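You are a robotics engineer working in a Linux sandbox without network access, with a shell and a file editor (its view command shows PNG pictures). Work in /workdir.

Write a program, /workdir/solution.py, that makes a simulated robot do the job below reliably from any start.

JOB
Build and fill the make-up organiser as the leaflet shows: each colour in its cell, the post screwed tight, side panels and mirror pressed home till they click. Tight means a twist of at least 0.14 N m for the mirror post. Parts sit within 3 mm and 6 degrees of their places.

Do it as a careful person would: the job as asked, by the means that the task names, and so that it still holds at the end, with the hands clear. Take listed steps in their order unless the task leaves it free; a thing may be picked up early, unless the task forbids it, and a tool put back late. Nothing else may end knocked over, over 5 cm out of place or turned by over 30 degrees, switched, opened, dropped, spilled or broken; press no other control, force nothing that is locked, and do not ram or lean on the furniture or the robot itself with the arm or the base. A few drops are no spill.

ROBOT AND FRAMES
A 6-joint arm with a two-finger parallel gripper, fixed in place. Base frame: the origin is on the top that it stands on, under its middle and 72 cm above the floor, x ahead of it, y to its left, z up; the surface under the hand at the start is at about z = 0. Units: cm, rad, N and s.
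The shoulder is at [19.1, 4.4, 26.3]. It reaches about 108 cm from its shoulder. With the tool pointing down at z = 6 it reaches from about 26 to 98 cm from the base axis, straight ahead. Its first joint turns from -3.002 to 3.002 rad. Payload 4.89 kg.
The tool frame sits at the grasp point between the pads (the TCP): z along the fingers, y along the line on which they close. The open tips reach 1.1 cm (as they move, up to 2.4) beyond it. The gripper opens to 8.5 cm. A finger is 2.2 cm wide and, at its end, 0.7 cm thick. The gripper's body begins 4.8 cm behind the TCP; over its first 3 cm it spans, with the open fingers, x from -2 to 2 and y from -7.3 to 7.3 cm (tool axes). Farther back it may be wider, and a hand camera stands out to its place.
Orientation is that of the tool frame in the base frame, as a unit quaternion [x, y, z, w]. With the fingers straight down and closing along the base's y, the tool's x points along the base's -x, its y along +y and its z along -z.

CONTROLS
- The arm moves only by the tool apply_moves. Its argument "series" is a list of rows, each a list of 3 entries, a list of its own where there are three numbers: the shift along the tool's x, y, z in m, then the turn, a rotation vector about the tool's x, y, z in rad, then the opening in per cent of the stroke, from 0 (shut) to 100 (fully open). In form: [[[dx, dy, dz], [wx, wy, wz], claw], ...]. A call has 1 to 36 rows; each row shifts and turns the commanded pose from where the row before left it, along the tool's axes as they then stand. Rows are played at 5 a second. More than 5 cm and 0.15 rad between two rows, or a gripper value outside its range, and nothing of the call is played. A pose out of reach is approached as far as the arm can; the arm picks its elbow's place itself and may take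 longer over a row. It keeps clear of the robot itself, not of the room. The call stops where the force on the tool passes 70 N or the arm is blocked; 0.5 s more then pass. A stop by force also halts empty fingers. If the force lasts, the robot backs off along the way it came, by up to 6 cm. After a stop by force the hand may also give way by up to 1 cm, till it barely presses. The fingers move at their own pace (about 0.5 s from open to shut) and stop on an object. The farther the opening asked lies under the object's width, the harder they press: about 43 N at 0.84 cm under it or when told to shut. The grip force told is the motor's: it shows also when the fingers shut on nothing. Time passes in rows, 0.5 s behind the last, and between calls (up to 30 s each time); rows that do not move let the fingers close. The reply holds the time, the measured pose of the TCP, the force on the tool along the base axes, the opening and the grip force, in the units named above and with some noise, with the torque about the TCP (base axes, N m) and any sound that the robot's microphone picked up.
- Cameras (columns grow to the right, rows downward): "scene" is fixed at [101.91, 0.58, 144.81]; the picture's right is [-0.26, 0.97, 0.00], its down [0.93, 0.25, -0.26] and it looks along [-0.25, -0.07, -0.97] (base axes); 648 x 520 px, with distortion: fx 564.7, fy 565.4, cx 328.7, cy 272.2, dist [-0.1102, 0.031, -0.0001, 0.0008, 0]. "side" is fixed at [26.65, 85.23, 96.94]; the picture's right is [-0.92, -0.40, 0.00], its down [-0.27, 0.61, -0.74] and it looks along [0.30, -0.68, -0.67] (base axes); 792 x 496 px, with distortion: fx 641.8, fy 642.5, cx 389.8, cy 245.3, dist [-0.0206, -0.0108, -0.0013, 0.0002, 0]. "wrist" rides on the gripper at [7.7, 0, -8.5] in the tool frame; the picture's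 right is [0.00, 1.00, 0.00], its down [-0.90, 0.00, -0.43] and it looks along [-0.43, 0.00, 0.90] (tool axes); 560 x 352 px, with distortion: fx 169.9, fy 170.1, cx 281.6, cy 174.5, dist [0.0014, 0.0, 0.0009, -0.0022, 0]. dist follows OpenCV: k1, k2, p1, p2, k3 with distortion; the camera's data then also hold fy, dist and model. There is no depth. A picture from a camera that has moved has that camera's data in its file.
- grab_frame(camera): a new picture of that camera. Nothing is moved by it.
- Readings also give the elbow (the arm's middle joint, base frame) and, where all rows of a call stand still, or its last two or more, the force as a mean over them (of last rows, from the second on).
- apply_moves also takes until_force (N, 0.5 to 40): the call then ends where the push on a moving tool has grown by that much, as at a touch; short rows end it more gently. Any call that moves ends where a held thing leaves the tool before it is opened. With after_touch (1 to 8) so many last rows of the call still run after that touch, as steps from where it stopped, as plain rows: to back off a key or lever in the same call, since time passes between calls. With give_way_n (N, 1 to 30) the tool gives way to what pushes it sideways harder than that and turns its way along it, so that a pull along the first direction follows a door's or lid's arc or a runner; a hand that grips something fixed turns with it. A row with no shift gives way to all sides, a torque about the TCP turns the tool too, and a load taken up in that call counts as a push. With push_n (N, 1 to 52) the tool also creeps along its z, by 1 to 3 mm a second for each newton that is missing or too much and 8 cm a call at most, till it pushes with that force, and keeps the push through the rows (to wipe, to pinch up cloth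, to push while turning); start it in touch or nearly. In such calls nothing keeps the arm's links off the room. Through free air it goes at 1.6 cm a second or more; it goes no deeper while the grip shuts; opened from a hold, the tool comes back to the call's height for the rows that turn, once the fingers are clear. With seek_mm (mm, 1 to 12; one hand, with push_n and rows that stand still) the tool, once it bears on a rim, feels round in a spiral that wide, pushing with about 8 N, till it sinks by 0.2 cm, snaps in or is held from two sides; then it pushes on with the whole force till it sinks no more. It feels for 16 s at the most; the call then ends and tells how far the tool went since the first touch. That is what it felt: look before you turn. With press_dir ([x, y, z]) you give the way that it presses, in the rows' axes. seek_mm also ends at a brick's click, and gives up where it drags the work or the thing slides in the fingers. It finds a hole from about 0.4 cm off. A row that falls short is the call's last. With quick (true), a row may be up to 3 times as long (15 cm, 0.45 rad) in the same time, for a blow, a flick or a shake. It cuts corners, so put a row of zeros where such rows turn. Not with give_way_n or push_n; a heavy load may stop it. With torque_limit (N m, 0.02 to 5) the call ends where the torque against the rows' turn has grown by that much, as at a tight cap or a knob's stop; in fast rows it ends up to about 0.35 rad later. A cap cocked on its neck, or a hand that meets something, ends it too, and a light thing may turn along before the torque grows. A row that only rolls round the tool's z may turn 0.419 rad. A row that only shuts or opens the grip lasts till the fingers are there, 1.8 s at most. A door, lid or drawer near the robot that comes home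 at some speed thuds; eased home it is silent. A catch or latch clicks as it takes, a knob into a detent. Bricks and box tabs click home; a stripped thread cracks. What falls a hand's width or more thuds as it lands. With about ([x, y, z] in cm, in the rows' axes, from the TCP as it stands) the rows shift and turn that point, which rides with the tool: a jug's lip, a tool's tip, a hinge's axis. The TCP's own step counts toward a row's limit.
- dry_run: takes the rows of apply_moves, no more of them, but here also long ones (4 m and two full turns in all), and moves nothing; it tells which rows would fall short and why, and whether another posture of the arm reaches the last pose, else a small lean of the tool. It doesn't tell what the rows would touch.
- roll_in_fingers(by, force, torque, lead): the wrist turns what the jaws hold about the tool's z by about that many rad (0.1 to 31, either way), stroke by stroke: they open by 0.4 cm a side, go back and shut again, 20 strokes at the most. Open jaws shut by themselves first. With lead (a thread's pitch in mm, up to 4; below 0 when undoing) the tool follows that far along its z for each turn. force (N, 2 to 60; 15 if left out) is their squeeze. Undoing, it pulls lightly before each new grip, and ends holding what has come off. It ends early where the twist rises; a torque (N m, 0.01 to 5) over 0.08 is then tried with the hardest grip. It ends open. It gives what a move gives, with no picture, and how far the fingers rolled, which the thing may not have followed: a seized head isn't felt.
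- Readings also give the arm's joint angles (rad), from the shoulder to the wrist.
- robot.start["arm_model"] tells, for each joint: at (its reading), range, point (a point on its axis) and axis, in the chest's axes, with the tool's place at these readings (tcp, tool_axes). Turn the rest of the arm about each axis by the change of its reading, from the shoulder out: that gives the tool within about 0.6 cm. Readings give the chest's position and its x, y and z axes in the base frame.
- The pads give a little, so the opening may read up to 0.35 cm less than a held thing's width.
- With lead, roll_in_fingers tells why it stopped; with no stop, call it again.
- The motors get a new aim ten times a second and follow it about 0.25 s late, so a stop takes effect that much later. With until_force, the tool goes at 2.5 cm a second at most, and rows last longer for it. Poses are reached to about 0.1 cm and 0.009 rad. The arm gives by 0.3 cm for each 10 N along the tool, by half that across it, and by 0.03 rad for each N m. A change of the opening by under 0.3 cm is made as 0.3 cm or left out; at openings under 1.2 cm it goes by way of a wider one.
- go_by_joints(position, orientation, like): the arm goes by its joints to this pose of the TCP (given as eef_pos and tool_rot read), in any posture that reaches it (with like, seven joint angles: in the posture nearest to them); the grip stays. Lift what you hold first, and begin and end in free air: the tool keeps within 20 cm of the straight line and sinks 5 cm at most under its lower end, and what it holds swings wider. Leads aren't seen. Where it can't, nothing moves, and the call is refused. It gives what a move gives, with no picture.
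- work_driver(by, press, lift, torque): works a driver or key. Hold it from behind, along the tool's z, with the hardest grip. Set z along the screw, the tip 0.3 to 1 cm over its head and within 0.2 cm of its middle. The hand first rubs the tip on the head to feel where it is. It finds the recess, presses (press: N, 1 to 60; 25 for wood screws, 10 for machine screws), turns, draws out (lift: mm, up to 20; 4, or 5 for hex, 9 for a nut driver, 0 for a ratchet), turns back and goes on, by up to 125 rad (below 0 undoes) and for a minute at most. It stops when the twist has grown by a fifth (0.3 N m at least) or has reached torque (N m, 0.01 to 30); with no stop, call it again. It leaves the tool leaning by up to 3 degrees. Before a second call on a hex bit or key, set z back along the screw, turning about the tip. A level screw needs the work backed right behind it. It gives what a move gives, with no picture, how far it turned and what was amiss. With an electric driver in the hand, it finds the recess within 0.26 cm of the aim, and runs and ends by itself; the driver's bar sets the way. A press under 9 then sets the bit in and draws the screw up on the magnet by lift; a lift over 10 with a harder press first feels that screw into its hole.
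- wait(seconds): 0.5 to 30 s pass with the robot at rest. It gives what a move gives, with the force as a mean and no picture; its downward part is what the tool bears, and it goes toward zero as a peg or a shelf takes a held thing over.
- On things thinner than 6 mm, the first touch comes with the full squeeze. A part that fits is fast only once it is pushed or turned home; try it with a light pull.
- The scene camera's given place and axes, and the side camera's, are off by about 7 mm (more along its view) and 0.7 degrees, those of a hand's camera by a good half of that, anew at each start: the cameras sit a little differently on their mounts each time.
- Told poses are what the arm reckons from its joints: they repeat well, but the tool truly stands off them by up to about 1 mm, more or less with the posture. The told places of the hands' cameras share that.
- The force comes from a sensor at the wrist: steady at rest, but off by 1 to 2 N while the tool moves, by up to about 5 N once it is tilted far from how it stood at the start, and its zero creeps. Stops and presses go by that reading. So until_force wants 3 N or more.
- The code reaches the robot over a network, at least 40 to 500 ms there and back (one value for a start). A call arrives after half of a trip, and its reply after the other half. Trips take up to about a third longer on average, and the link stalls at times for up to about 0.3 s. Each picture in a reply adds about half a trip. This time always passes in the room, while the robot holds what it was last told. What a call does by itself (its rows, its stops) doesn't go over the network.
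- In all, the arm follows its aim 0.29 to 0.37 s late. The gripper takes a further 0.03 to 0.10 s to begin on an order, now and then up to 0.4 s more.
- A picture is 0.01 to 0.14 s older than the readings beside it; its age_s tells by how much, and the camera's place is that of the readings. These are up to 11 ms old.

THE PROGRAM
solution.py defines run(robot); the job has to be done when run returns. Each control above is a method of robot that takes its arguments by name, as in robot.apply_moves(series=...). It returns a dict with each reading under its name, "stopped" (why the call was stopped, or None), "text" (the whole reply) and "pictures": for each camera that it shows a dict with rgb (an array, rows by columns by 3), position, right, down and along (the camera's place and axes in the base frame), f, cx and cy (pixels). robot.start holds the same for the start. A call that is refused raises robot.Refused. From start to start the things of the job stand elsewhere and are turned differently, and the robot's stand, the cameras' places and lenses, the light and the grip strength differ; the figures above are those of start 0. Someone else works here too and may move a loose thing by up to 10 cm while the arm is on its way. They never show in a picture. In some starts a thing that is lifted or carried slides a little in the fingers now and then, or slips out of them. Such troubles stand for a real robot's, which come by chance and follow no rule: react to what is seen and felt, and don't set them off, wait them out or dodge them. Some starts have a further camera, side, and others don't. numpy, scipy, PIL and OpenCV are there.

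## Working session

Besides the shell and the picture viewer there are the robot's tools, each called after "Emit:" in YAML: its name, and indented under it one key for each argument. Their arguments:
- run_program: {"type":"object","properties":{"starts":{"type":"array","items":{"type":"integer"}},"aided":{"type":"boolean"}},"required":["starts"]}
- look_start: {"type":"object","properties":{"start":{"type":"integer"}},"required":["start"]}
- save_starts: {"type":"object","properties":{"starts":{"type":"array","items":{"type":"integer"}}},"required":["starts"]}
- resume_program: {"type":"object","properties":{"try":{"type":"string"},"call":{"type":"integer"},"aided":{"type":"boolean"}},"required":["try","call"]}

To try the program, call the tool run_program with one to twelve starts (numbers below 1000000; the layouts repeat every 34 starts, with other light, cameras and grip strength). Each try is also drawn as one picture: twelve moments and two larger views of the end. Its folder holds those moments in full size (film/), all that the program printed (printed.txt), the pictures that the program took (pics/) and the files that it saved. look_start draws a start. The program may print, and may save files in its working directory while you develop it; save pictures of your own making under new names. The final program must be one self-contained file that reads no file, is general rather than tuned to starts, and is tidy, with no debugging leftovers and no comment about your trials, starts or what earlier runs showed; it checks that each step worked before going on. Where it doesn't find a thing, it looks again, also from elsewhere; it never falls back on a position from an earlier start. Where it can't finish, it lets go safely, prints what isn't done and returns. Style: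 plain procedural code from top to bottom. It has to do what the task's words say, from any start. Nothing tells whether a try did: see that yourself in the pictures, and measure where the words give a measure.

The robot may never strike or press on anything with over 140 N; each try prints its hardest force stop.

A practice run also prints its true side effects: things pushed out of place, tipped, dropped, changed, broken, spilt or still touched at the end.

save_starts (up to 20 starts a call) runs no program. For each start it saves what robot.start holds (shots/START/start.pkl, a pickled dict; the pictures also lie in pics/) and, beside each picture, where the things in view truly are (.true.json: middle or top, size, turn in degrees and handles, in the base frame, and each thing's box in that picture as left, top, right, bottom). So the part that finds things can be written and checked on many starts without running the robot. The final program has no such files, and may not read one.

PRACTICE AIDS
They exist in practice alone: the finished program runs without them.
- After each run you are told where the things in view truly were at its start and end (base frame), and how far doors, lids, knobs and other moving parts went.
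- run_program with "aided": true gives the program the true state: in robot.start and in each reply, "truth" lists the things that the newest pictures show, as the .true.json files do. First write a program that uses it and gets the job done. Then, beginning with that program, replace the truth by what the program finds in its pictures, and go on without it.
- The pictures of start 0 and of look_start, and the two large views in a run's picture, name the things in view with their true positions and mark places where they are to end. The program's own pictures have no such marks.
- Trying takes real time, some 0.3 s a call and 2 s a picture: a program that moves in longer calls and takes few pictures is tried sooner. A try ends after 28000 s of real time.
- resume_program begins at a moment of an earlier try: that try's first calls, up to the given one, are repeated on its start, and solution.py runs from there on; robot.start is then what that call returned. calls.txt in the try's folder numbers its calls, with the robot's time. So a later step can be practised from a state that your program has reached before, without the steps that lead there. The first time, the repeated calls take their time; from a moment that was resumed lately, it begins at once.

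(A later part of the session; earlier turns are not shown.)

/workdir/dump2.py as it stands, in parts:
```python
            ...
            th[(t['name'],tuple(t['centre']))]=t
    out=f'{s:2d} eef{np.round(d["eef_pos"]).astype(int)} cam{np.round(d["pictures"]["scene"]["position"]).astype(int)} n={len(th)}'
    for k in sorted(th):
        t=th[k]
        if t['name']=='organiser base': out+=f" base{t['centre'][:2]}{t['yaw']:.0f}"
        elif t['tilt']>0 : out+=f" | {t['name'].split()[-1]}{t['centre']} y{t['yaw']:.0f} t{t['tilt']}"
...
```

View /tmp/m0.png

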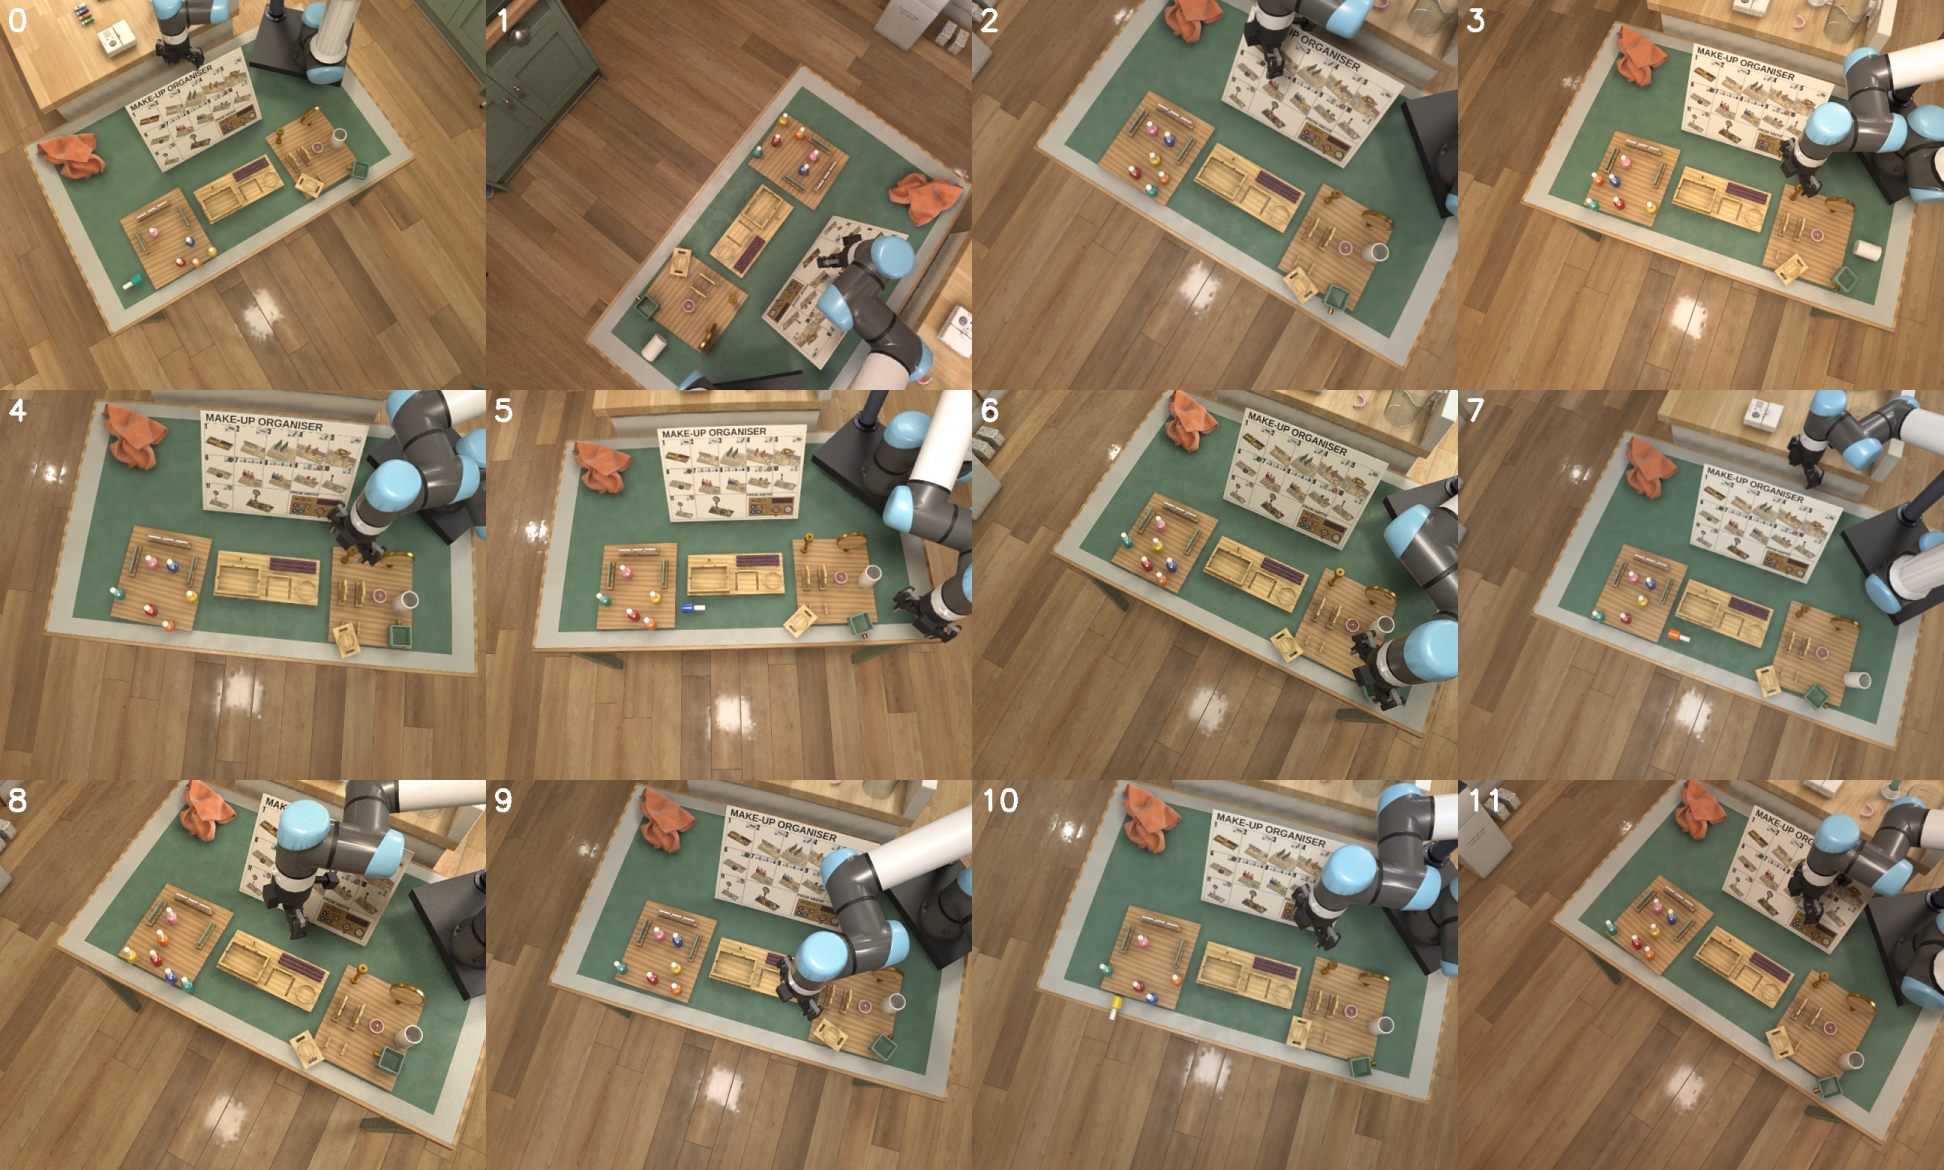

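```bash
cd /workdir; python3 - <<'E'
import cv2,numpy as np
im=cv2.imread('shots/5/pics/000_scene.png')
a=cv2.resize(im[40:190,215:440],None,fx=6,fy=6,interpolation=cv2.INTER_CUBIC)
b=cv2.resize(im[180:350,130:550],None,fx=3.2,fy=3.2,interpolation=cv2.INTER_CUBIC)
b=cv2.copyMakeBorder(b,0,0,0,a.shape[1]-b.shape[1],0)
cv2.imwrite('/tmp/a.png',np.vstack([a,b]))
E
```

```text
(no output)
```

View /tmp/a.png

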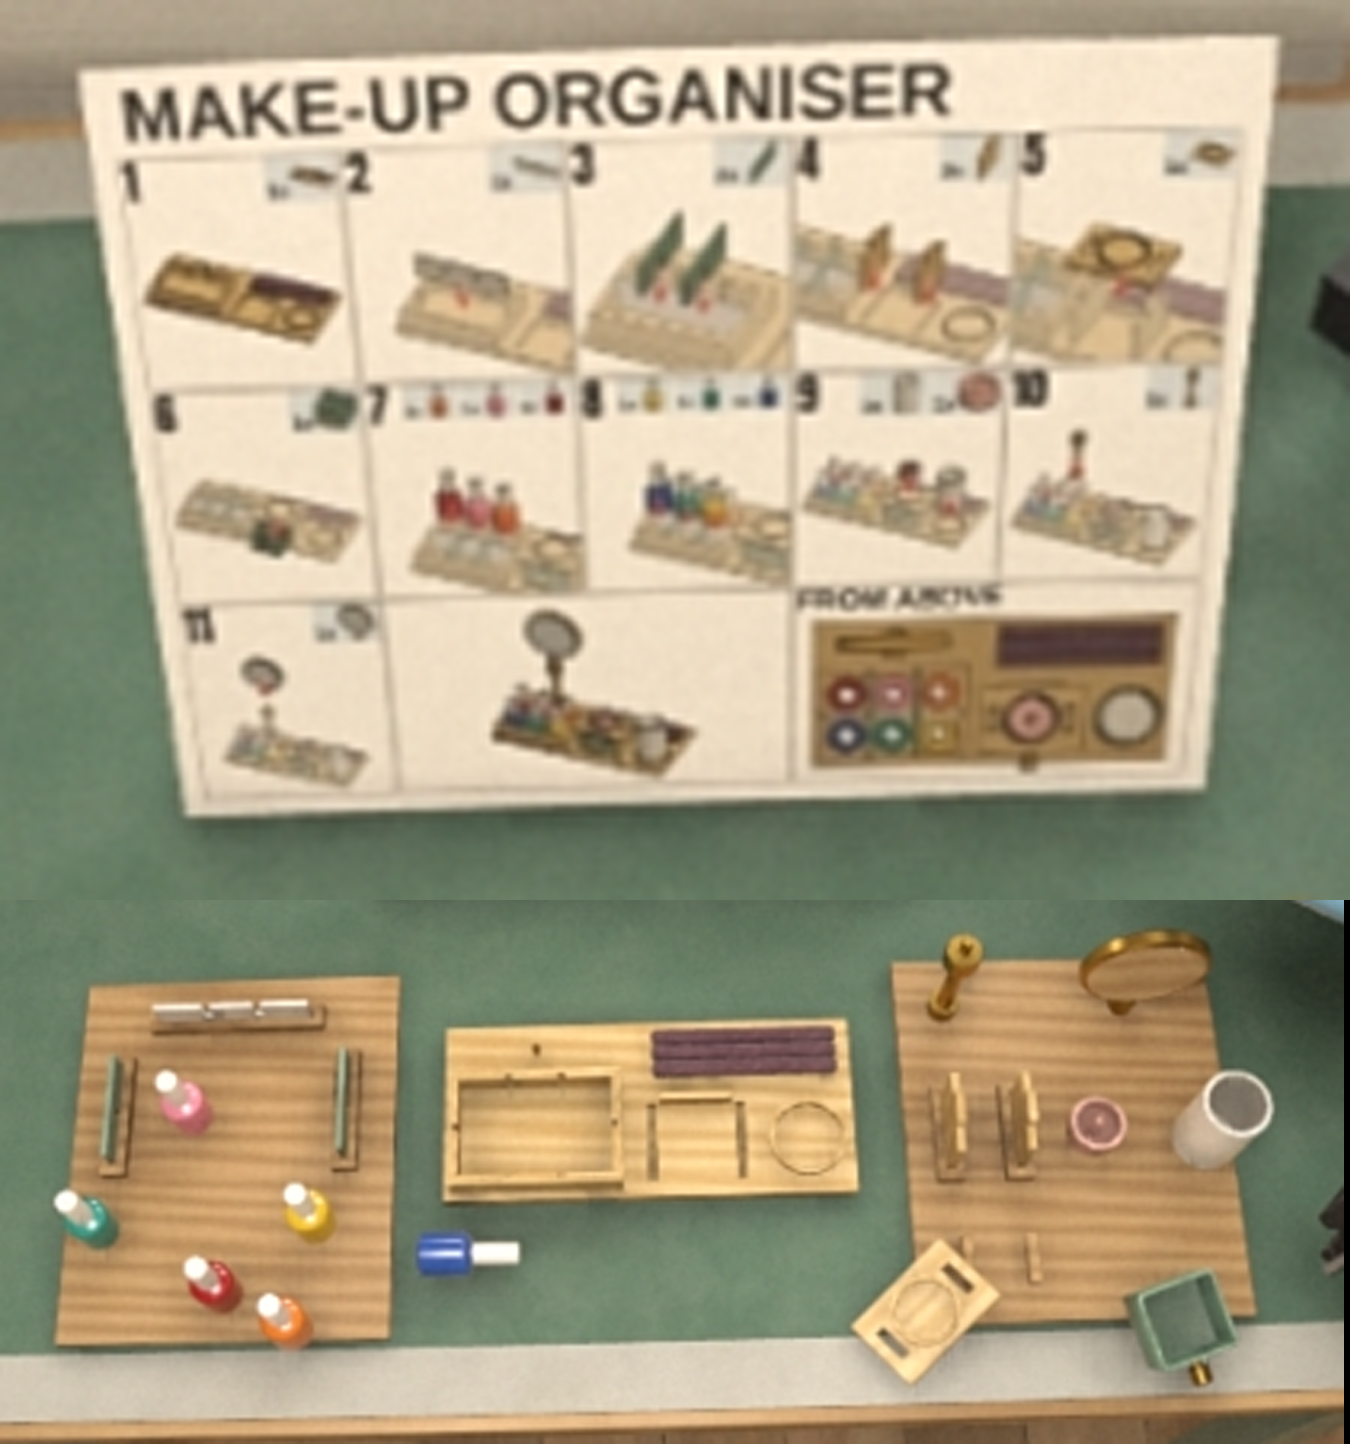

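```bash
cd /workdir; cat > camlib.py <<'E'
import numpy as np, cv2, pickle, json, glob
def proj(c,P):
    P=np.asarray(P,float); d=P-np.asarray(c['position'])
    x=d@np.asarray(c['right']); y=d@np.asarray(c['down']); z=d@np.asarray(c['along'])
    x=x/z;y=y/z; k1,k2,p1,p2,k3=c['dist']; r=x*x+y*y
    f=1+r*(k1+r*(k2+r*k3))
    return np.stack([c['f']*(x*f+2*p1*x*y+p2*(r+2*x*x))+c['cx'], c['fy']*(y*f+p1*(r+2*y*y)+2*p2*x*y)+c['cy']],-1)
def ortho(c,o,ex,ey,w,h,s):
    u,v=np.meshgrid((np.arange(int(w*s))+.5)/s,(np.arange(int(h*s))+.5)/s)
    P=np.asarray(o)+u[...,None]*np.asarray(ex)+v[...,None]*np.asarray(ey)
    m=proj(c,P).astype(np.float32)
    return cv2.remap(c['rgb'],m[...,0],m[...,1],cv2.INTER_CUBIC)
def start(s): return pickle.load(open(f'/workdir/shots/{s}/start.pkl','rb'))
def truth(s):
    th={}
    for f in glob.glob(f'/workdir/shots/{s}/pics/*.true.json'):
        for t in json.load(open(f))['things']: th[(t['name'],tuple(t['centre']))]=t
    return list(th.values())
def save(p,rgb): cv2.imwrite(p,rgb[...,::-1])
def grid(ims,n):
    ims=list(ims)
    while len(ims)%n: ims.append(np.zeros_like(ims[0]))
    return np.vstack([np.hstack(ims[i:i+n]) for i in range(0,len(ims),n)])
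E
python3 - <<'E'
from camlib import *
import os
ims=[]
for s in range(34):
    if s==20: continue
    d=start(s); b=[t for t in truth(s) if t['name']=='organiser base'][0]
    a=np.radians(b['yaw']); ex=np.array([np.cos(a),np.sin(a),0]); ey=np.array([-np.sin(a),np.cos(a),0])
    o=np.array(b['centre'])*[1,1,0]-55*ex+50*ey+[0,0,1]
    im=ortho(d['pictures']['scene'],o,ex,-ey,105,75,6)
    cv2.putText(im,str(s),(10,40),0,1.3,(255,255,255),3); ims.append(im)
for k in range(0,33,12): save(f'/tmp/m{k//12}.png',grid(ims[k:k+12],3))
E
```

```text
(no output)
```

View /tmp/m1.png

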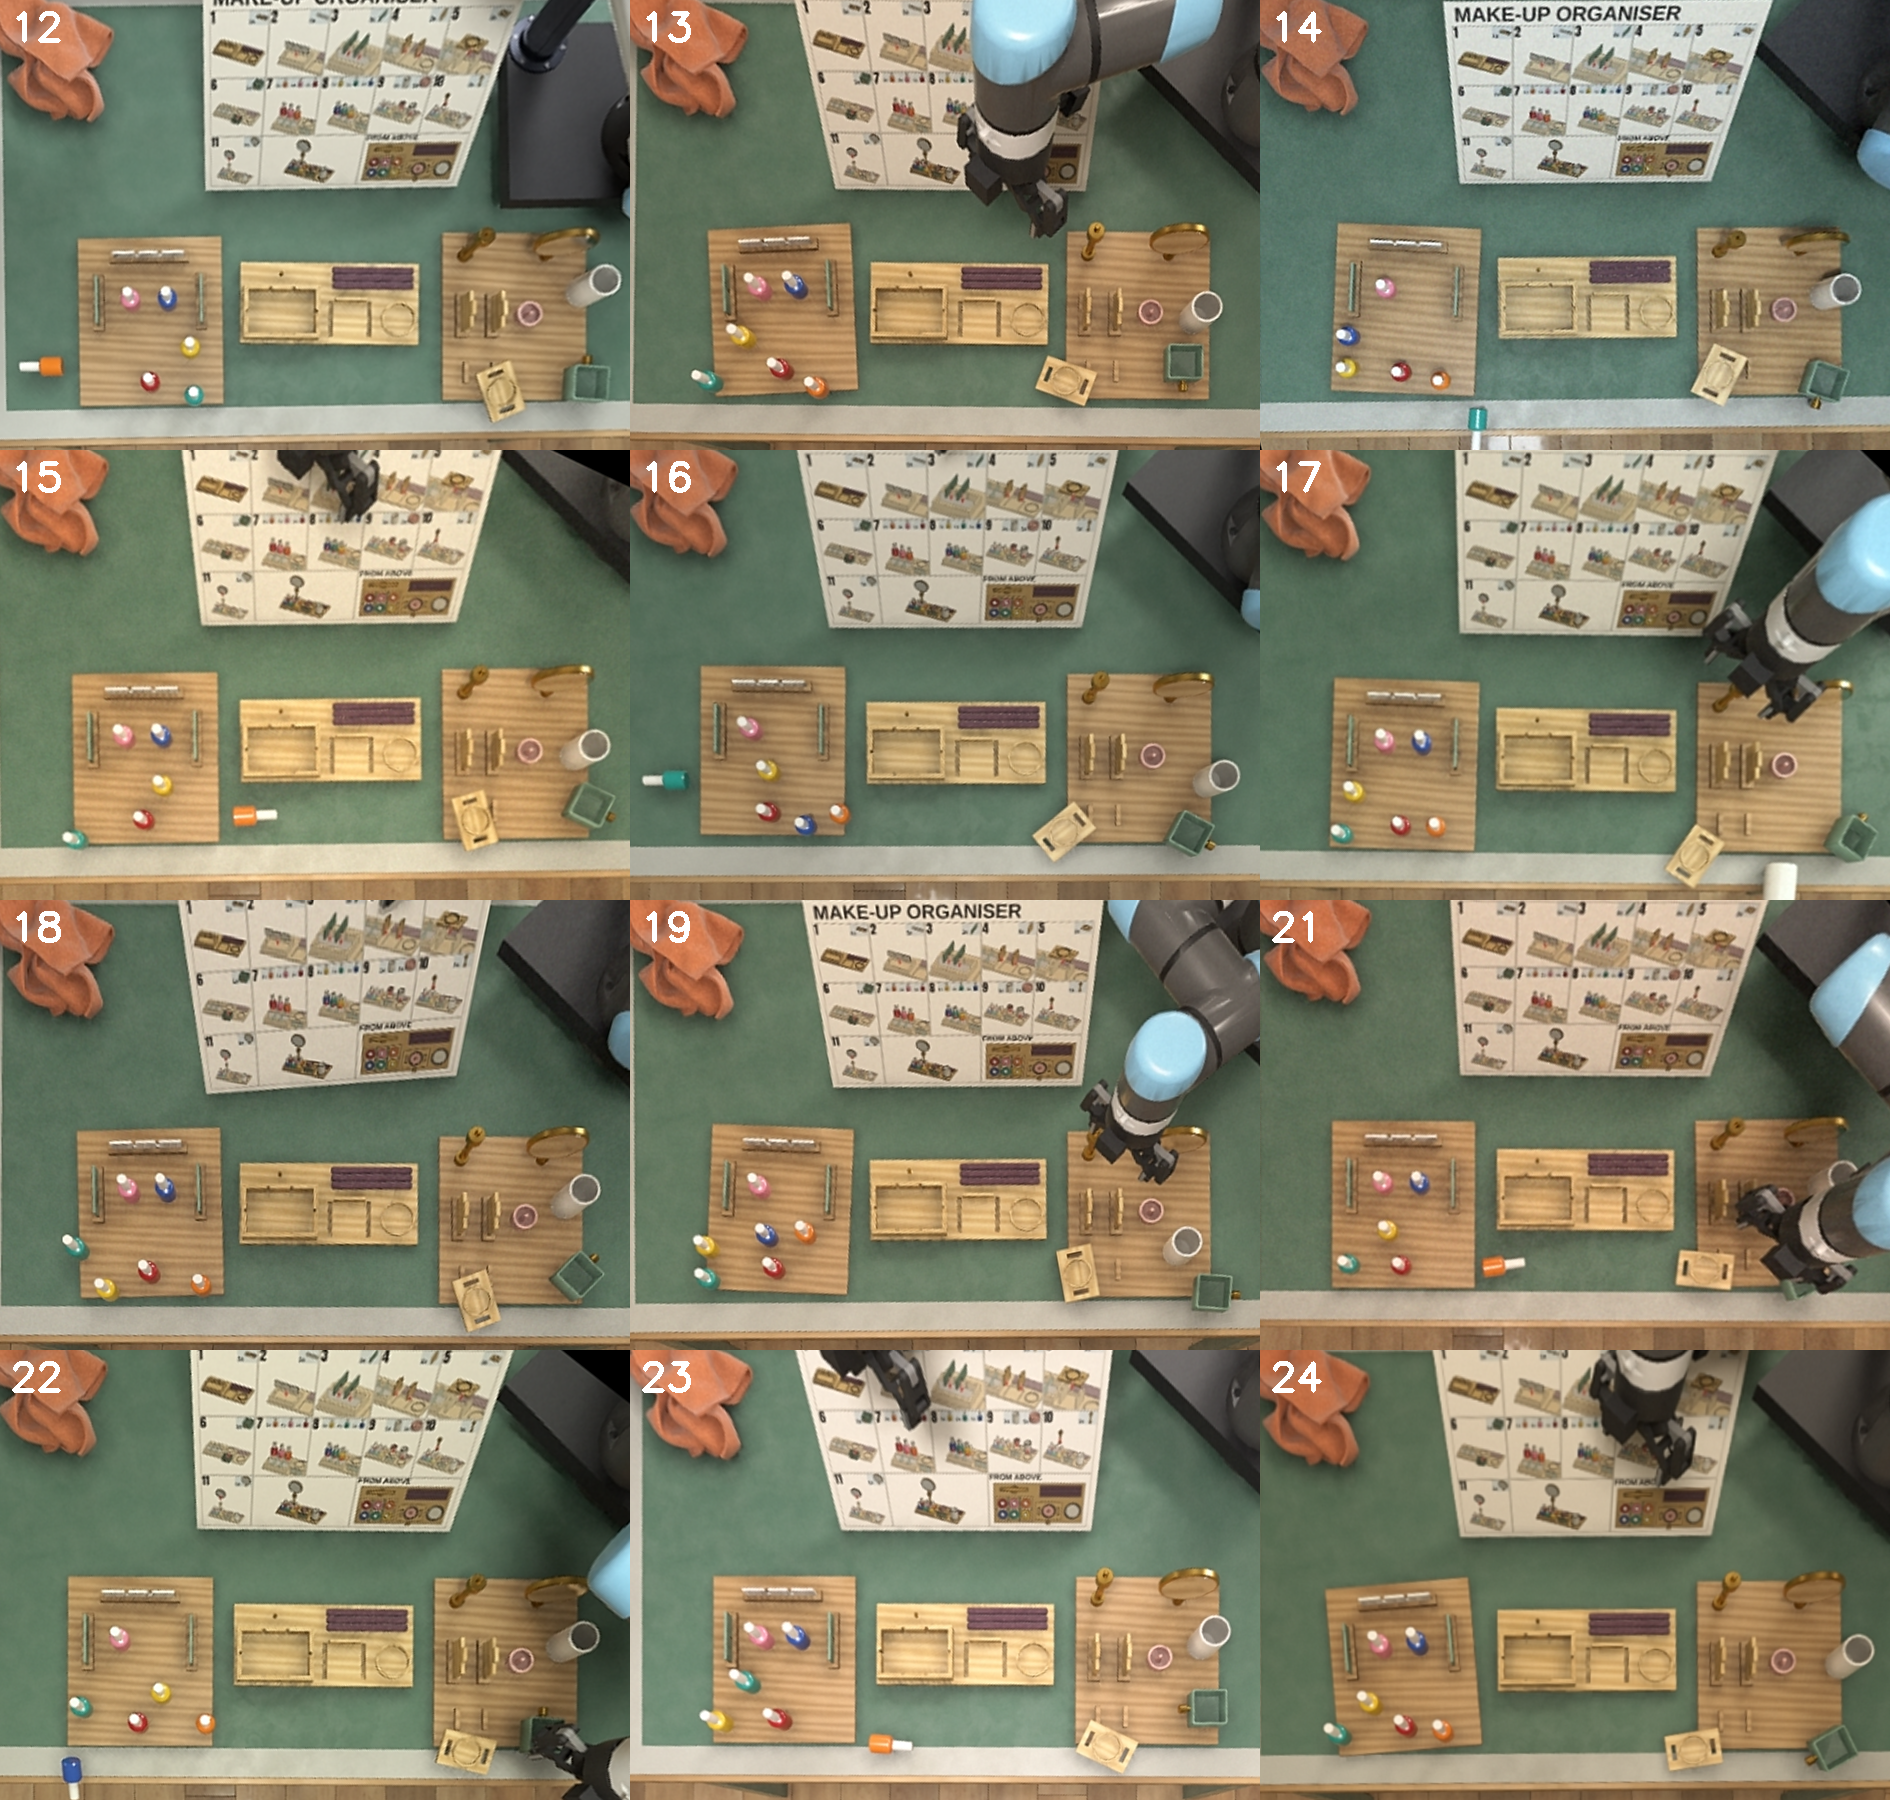

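```bash
cd /workdir; mkdir -p dev; cat > dev/explore1.py <<'E'
import numpy as np, pickle
from scipy.spatial.transform import Rotation as Rot
S={}
def upd(r):
    S['r']=r; S['p']=np.array(r['eef_pos'],float); S['R']=Rot.from_quat(r['tool_rot']).as_matrix(); return r
def rows_to(p0,R0,p1,R1,claw,step=4.5,astep=.14):
    rv=Rot.from_matrix(R0.T@R1).as_rotvec()
    n=max(1,int(np.ceil(max(np.linalg.norm(p1-p0)/step,np.linalg.norm(rv)/astep))))
    out=[];R=R0
    for i in range(n):
        out.append([list(map(float,R.T@(p1-p0)/n/100)),list(map(float,rv/n)),claw]); R=R@Rot.from_rotvec(rv/n).as_matrix()
    return out
def go(robot,p,R,claw=100):
    rows=rows_to(S['p'],S['R'],np.array(p,float),R,claw)
    for i in range(0,len(rows),36):
        r=upd(robot.apply_moves(series=rows[i:i+36]))
    print('go',np.round(p,2),'err',np.round(S['p']-p,2),np.round(Rot.from_matrix(R.T@S['R']).as_rotvec(),3),r['stopped'],list(r['pictures']),r['joint angles'],r['time'])
def down(xdir,tilt=0):
    x=np.array([xdir[0],xdir[1],0.]);x/=np.linalg.norm(x);z=np.array([0,0,-1.])
    return np.stack([x,np.cross(z,x),z],1)@Rot.from_rotvec([0,tilt,0]).as_matrix()
def run(robot):
    upd(robot.start)
    o=np.array([60.1,-13.4,0]);ex=np.array([-1,1,0])/2**.5;ey=np.array([-1,-1,0])/2**.5;ez=np.array([0,0,1.])
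    W=lambda u,v,z:o+u*ex+v*ey+z*ez
    pics=[]
    def shot(cam,R,claw=100):
        p=cam-R@np.array([7.7,0,-8.5]); go(robot,p,R,claw)
        r=robot.grab_frame(camera='wrist'); pics.append(r['pictures']['wrist'])
        return r
    go(robot,S['p']*[1,1,0]+[0,0,35],S['R'])
    print(S['r']['text'])
    R=down(-ey)
    go(robot,W(0,0,35),down(ex))
    go(robot,W(0,0,30),R)
    r=shot(W(0,8,26),R); print(r['text'])
    Rl=down(-ey,-.25)
    for u,v,z in [(-12,22,30),(0,22,30),(10,22,30),(10,16,23),(0,16,23),(-12,16,23),(-12,11,17),(0,11,17),(10,11,17)]:
        shot(W(u,v,z),Rl)
    go(robot,W(0,0,25),R)
    for u,v,z in [(0,-10,19),(-8,-6,16),(6,-6,15)]: shot(W(u,v,z),R)
    go(robot,W(0,0,25),R)
    for u,v,z in [(-29,0,20),(-29,-8,20)]: shot(W(u,v,z),R)
    go(robot,W(0,0,28),R)
    for u,v,z in [(27,-18,20),(26,-10,20),(30,-2,28)]: shot(W(u,v,z),R)
    pickle.dump(pics,open('pics.pkl','wb'))
E
cp dev/explore1.py solution.py
```

```text
(no output)
```

Emit:
run_program:
  starts: [9]
  aided: true

```text
start 9: the program ran to its end; ended at 44 s after 42 calls; force stops 0; side effects: none; picture: runs/004_start9/film.png
truly, at the start (base frame, cm): organiser base middle [60.1, -13.4, 1.8], turned 135.0 degrees; long divider middle [75.1, -40.7, 2.4], turned 133.0 degrees; short divider middle [86.4, -41.7, 2.4], turned -137.0 degrees; short divider middle [74.7, -29.3, 2.4], turned -137.0 degrees; nail varnish bottle middle [90.3, -26.2, 4.4], turned 133.0 degrees; nail varnish bottle middle [82.6, -37.7, 4.4], turned 133.0 degrees; nail varnish bottle middle [85.5, -19.9, 4.4], turned 85.0 degrees; nail varnish bottle middle [78.4, -33.3, 4.4], turned 133.0 degrees; nail varnish bottle middle [97.3, -33.8, 4.4], turned 13.0 degrees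; nail varnish bottle middle [82.8, -25.5, 4.4], turned 165.0 degrees; top panel middle [52.3, 13.3, 2.4], turned 114.0 degrees; little drawer middle [40.3, 23.5, 2.8], turned -70.0 degrees; ring dish middle [39.1, 11.1, 2.2], turned 135.0 degrees; brush cup middle [32.2, 14.5, 4.5], turned 135.0 degrees; side panel middle [46.7, 3.5, 3.8], turned 135.0 degrees; side panel middle [43.1, 7.1, 3.8], turned 135.0 degrees
truly, at the end (base frame, cm): organiser base middle [60.1, -13.4, 1.8], turned 135.0 degrees; long divider middle [75.1, -40.7, 2.4], turned 133.0 degrees; short divider middle [86.4, -41.7, 2.4], turned -137.0 degrees; short divider middle [74.7, -29.3, 2.4], turned -137.0 degrees; nail varnish bottle middle [90.3, -26.2, 4.4], turned 133.0 degrees; nail varnish bottle middle [82.6, -37.7, 4.4], turned 133.0 degrees; nail varnish bottle middle [85.5, -19.9, 4.4], turned 85.0 degrees; nail varnish bottle middle [78.4, -33.3, 4.4], turned 133.0 degrees; nail varnish bottle middle [97.3, -33.8, 4.4], turned 13.0 degrees; nail varnish bottle middle [82.8, -25.5, 4.4], turned 165.0 degrees; top panel middle [52.3, 13.3, 2.4], turned 114.0 degrees; little drawer middle [40.3, 23.5, 2.8], turned -70.0 degrees; ring dish middle [39.1, 11.1, 2.2], turned 135.0 degrees; brush cup middle [32.2, 14.5, 4.5], turned 135.0 degrees; side panel middle [46.7, 3.5, 3.8], turned 135.0 degrees; side panel middle [43.1, 7.1, 3.8], turned 135.0 degrees
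 err [ 0.09 -0.03 -0.07] [-0.001  0.    -0.   ] None [] [-1.002, 0.086, 0.0, 2.086, 2.227, 1.815, 1.347] 13.0
go [ 30.71 -28.65  23.67] err [-0.03  0.03 -0.07] [-0.005  0.001  0.   ] None [] [-1.065, -0.171, 0.0, 2.334, 2.236, 1.81, 1.283] 14.4
go [ 34.95 -24.41  16.67] err [-0.01  0.01 -0.01] [ 0.001 -0.004 -0.001] None [] [-0.897, 0.002, 0.0, 2.402, 2.433, 1.822, 1.456] 15.8
go [ 42.02 -31.48  16.67] err [ 0.02 -0.08  0.01] [ 0.001  0.001 -0.   ] None [] [-0.874, 0.22, 0.0, 2.142, 2.381, 1.82, 1.478] 17.2
go [ 50.51 -39.96  16.67] err [ 0.   -0.02  0.07] [-0.001  0.    -0.   ] None [] [-0.857, 0.449, 0.0, 1.801, 2.267, 1.82, 1.497] 18.8
go [ 54.04 -36.43  10.67] err [-0.04 -0.03 -0.04] [ 0.    -0.002 -0.   ] None [] [-0.771, 0.562, 0.0, 1.81, 2.368, 1.822, 1.585] 20.0
go [ 45.56 -27.94  10.67] err [ 0.04  0.07 -0.01] [-0.003  0.001  0.004] None [] [-0.766, 0.363, 0.0, 2.157, 2.519, 1.82, 1.592] 21.4
go [ 38.49 -20.87  10.67] err [ 0.05  0.03 -0.03] [0.    0.    0.006] None [] [-0.763, 0.195, 0.0, 2.417, 2.606, 1.82, 1.6] 22.8
go [ 60.1 -13.4  25. ] err [-0.01  0.09  0.05] [ 0.006 -0.004 -0.   ] None [] [-0.483, 0.229, 0.0, 1.831, 2.053, 1.573, 1.871] 24.8
go [ 61.73 -11.77  10.5 ] err [-0.01 -0.03 -0.03] [ 0.     0.    -0.002] None [] [-0.447, 0.475, 0.0, 1.944, 2.419, 1.571, 1.909] 26.3
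go [ 64.55 -20.26   7.5 ] err [0.07 0.12 0.01] [-0.003  0.003 -0.002] None [] [-0.55, 0.613, 0.0, 1.806, 2.423, 1.567, 1.805] 28.6
go [ 54.66 -10.36   6.5 ] err [ 0.02 -0.    0.04] [-0.002  0.004 -0.   ] None [] [-0.483, 0.445, 0.0, 2.175, 2.623, 1.567, 1.871] 30.2
go [ 60.1 -13.4  25. ] err [ 0.05 -0.04  0.01] [ 0.     0.004 -0.   ] None [] [-0.487, 0.227, 0.0, 1.836, 2.063, 1.567, 1.868] 32.0
go [ 75.16 -39.35  11.5 ] err [-0.11 -0.09 -0.08] [ 0.007 -0.006 -0.   ] None [] [-0.688, 0.899, 0.0, 1.121, 2.012, 1.576, 1.669] 34.3
go [ 80.82 -33.69  11.5 ] err [0.05 0.05 0.06] [-0.003 -0.003 -0.   ] None [] [-0.585, 0.956, 0.0, 1.009, 1.967, 1.576, 1.772] 35.5
go [ 60.1 -13.4  28. ] err [-0.04 -0.11 -0.09] [-0.001  0.002 -0.   ] None [] [-0.489, 0.194, 0.0, 1.794, 1.99, 1.571, 1.869] 38.8
go [48.29 12.98 11.5 ] err [0.1  0.08 0.08] [-0.003  0.001 -0.   ] None [] [-0.007, 0.227, 0.0, 2.297, 2.525, 1.574, 2.351] 41.1
go [43.34  6.61 11.5 ] err [-0.07 -0.04 -0.03] [ 0.     0.004 -0.   ] None [] [-0.19, 0.096, 0.0, 2.473, 2.573, 1.567, 2.166] 42.3
go [34.86  3.78 19.5 ] err [ 0.05  0.07 -0.03] [-0.003  0.001 -0.   ] None [] [-0.346, -0.407, 0.0, 2.564, 2.159, 1.569, 2.011] 43.7
```

```bash
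cd /workdir; ls runs/004_start9 runs/004_start9/*/; head -40 runs/004_start9/printed.txt | cut -c1-400; cat runs/004_start9/calls.txt | head -8 | cut -c1-200; python3 - <<'E'
from camlib import *
P=pickle.load(open('runs/004_start9/pics.pkl','rb'))
print(len(P),{k:v for k,v in P[0].items() if k!='rgb'})
save('/tmp/a.png',grid([cv2.resize(p['rgb'],None,fx=1.15,fy=1.15,interpolation=cv2.INTER_CUBIC) for p in P[:9]],3))
save('/tmp/b.png',grid([cv2.resize(p['rgb'],None,fx=1.15,fy=1.15,interpolation=cv2.INTER_CUBIC) for p in P[9:]],3))
E
```

```text
runs/004_start9:
calls.txt
film
film.png
pics
pics.pkl
printed.txt
solution.py

runs/004_start9/film/:
00_0s.png
01_6s.png
02_6s.png
03_13s.png
04_19s.png
05_25s.png
06_25s.png
07_30s.png
08_36s.png
09_41s.png
10_41s.png
11_44s.png

runs/004_start9/pics/:
000_scene.json
000_scene.png
000_side.json
000_side.png
000_wrist.json
000_wrist.png
006_wrist.json
006_wrist.png
008_wrist.json
008_wrist.png
011_wrist.json
011_wrist.png
013_wrist.json
013_wrist.png
015_wrist.json
015_wrist.png
017_wrist.json
017_wrist.png
020_wrist.json
020_wrist.png
022_wrist.json
022_wrist.png
024_wrist.json
024_wrist.png
026_wrist.json
026_wrist.png
030_wrist.json
030_wrist.png
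032_wrist.json
032_wrist.png
035_wrist.json
035_wrist.png
038_wrist.json
038_wrist.png
041_wrist.json
041_wrist.png
045_wrist.json
045_wrist.png
047_wrist.json
047_wrist.png
049_wrist.json
049_wrist.png
go [61.51  0.54 35.  ] err [-0.03 -0.03  0.  ] [ 0.002 -0.002 -0.   ] None [] [-0.236, 0.134, 0.0, 1.674, 1.81, 1.569, -0.236] 1.3
time: 1.3
eef_pos: [61.48, 0.51, 35.0]
tool_rot: [0.0, 1.0, 0.0, 0.001]
contact_force: [-0.1, 0.1, -0.5]
wrist_torque: [-0.02, 0.01, 0.0]
grip_width: 8.53
finger_force: 0.0
joint angles: [-0.236, 0.134, 0.0, 1.674, 1.81, 1.569, -0.236]
elbow: [11.7, -0.72, 68.39]
joints allow a turn about the tool's z of: [3.142, -2.793]
chest position: [0.01, 0.0, 26.29]
chest axes: [[1.0, 0.0, 0.0], [0.0, 1.0, 0.0], [0.0, 0.0, 1.0]]
go [ 60.1 -13.4  35. ] err [ 0.   -0.03 -0.04] [0.002 0.004 0.002] None [] [-0.485, 0.143, 0.0, 1.663, 1.803, 1.573, 0.302] 3.2
go [ 60.1 -13.4  30. ] err [0.04 0.04 0.05] [ 0.  0. -0.] None [] [-0.485, 0.176, 0.0, 1.756, 1.934, 1.571, 1.871] 6.3
go [ 49.  -24.5  17.5] err [0.05 0.06 0.02] [ 0.     0.    -0.003] None [] [-0.791, 0.201, 0.0, 2.101, 2.304, 1.571, 1.564] 8.9
taken
go [ 46.27 -44.2   23.67] err [-0.07 -0.08  0.02] [ 0.003  0.002 -0.001] None [] [-0.96, 0.346, 0.0, 1.749, 2.135, 1.815, 1.391] 10.7
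go [ 37.78 -35.72  23.67] err [ 0.09 -0.03 -0.07] [-0.001  0.    -0.   ] None [] [-1.002, 0.086, 0.0, 2.086, 2.227, 1.815, 1.347] 13.0
go [ 30.71 -28.65  23.67] err [-0.03  0.03 -0.07] [-0.005  0.001  0.   ] None [] [-1.065, -0.171, 0.0, 2.334, 2.236, 1.81, 1.283] 14.4
go [ 34.95 -24.41  16.67] err [-0.01  0.01 -0.01] [ 0.001 -0.004 -0.001] None [] [-0.897, 0.002, 0.0, 2.402, 2.433, 1.822, 1.456] 15.8
go [ 42.02 -31.48  16.67] err [ 0.02 -0.08  0.01] [ 0.001  0.001 -0.   ] None [] [-0.874, 0.22, 0.0, 2.142, 2.381, 1.82, 1.478] 17.2
go [ 50.51 -39.96  16.67] err [ 0.   -0.02  0.07] [-0.001  0.    -0.   ] None [] [-0.857, 0.449, 0.0, 1.801, 2.267, 1.82, 1.497] 18.8
go [ 54.04 -36.43  10.67] err [-0.04 -0.03 -0.04] [ 0.    -0.002 -0.   ] None [] [-0.771, 0.562, 0.0, 1.81, 2.368, 1.822, 1.585] 20.0
go [ 45.56 -27.94  10.67] err [ 0.04  0.07 -0.01] [-0.003  0.001  0.004] None [] [-0.766, 0.363, 0.0, 2.157, 2.519, 1.82, 1.592] 21.4
go [ 38.49 -20.87  10.67] err [ 0.05  0.03 -0.03] [0.    0.    0.006] None [] [-0.763, 0.195, 0.0, 2.417, 2.606, 1.82, 1.6] 22.8
go [ 60.1 -13.4  25. ] err [-0.01  0.09  0.05] [ 0.006 -0.004 -0.   ] None [] [-0.483, 0.229, 0.0, 1.831, 2.053, 1.573, 1.871] 24.8
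go [ 61.73 -11.77  10.5 ] err [-0.01 -0.03 -0.03] [ 0.     0.    -0.002] None [] [-0.447, 0.475, 0.0, 1.944, 2.419, 1.571, 1.909] 26.3
go [ 64.55 -20.26   7.5 ] err [0.07 0.12 0.01] [-0.003  0.003 -0.002] None [] [-0.55, 0.613, 0.0, 1.806, 2.423, 1.567, 1.805] 28.6
go [ 54.66 -10.36   6.5 ] err [ 0.02 -0.    0.04] [-0.002  0.004 -0.   ] None [] [-0.483, 0.445, 0.0, 2.175, 2.623, 1.567, 1.871] 30.2
go [ 60.1 -13.4  25. ] err [ 0.05 -0.04  0.01] [ 0.     0.004 -0.   ] None [] [-0.487, 0.227, 0.0, 1.836, 2.063, 1.567, 1.868] 32.0
go [ 75.16 -39.35  11.5 ] err [-0.11 -0.09 -0.08] [ 0.007 -0.006 -0.   ] None [] [-0.688, 0.899, 0.0, 1.121, 2.012, 1.576, 1.669] 34.3
go [ 80.82 -33.69  11.5 ] err [0.05 0.05 0.06] [-0.003 -0.003 -0.   ] None [] [-0.585, 0.956, 0.0, 1.009, 1.967, 1.576, 1.772] 35.5
go [ 60.1 -13.4  28. ] err [-0.04 -0.11 -0.09] [-0.001  0.002 -0.   ] None [] [-0.489, 0.194, 0.0, 1.794, 1.99, 1.571, 1.869] 38.8
go [48.29 12.98 11.5 ] err [0.1  0.08 0.08] [-0.003  0.001 -0.   ] None [] [-0.007, 0.227, 0.0, 2.297, 2.525, 1.574, 2.351] 41.1
go [43.34  6.61 11.5 ] err [-0.07 -0.04 -0.03] [ 0.     0.004 -0.   ] None [] [-0.19, 0.096, 0.0, 2.473, 2.573, 1.567, 2.166] 42.3
go [34.86  3.78 19.5 ] err [ 0.05  0.07 -0.03] [-0.003  0.001 -0.   ] None [] [-0.346, -0.407, 0.0, 2.564, 2.159, 1.569, 2.011] 43.7
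1 1.3 s apply_moves
2 3.2 s apply_moves
3 6.3 s apply_moves
4 8.9 s apply_moves
5 9.0 s grab_frame
6 10.7 s apply_moves
7 10.8 s grab_frame
8 13.0 s apply_moves
18 {'position': array([ 54.42, -19.07,  25.98]), 'right': array([ 0.7091, -0.7051,  0.0016]), 'down': array([-0.6374, -0.64  ,  0.4289]), 'along': array([-0.3015, -0.3052, -0.9033]), 'f': 169.9, 'cx': 281.6, 'cy': 174.5, 'fy': 170.1, 'dist': array([ 0.0014,  0.    ,  0.0009, -0.0022,  0.    ]), 'model': 'radial', 'age_s': 0.016}
```

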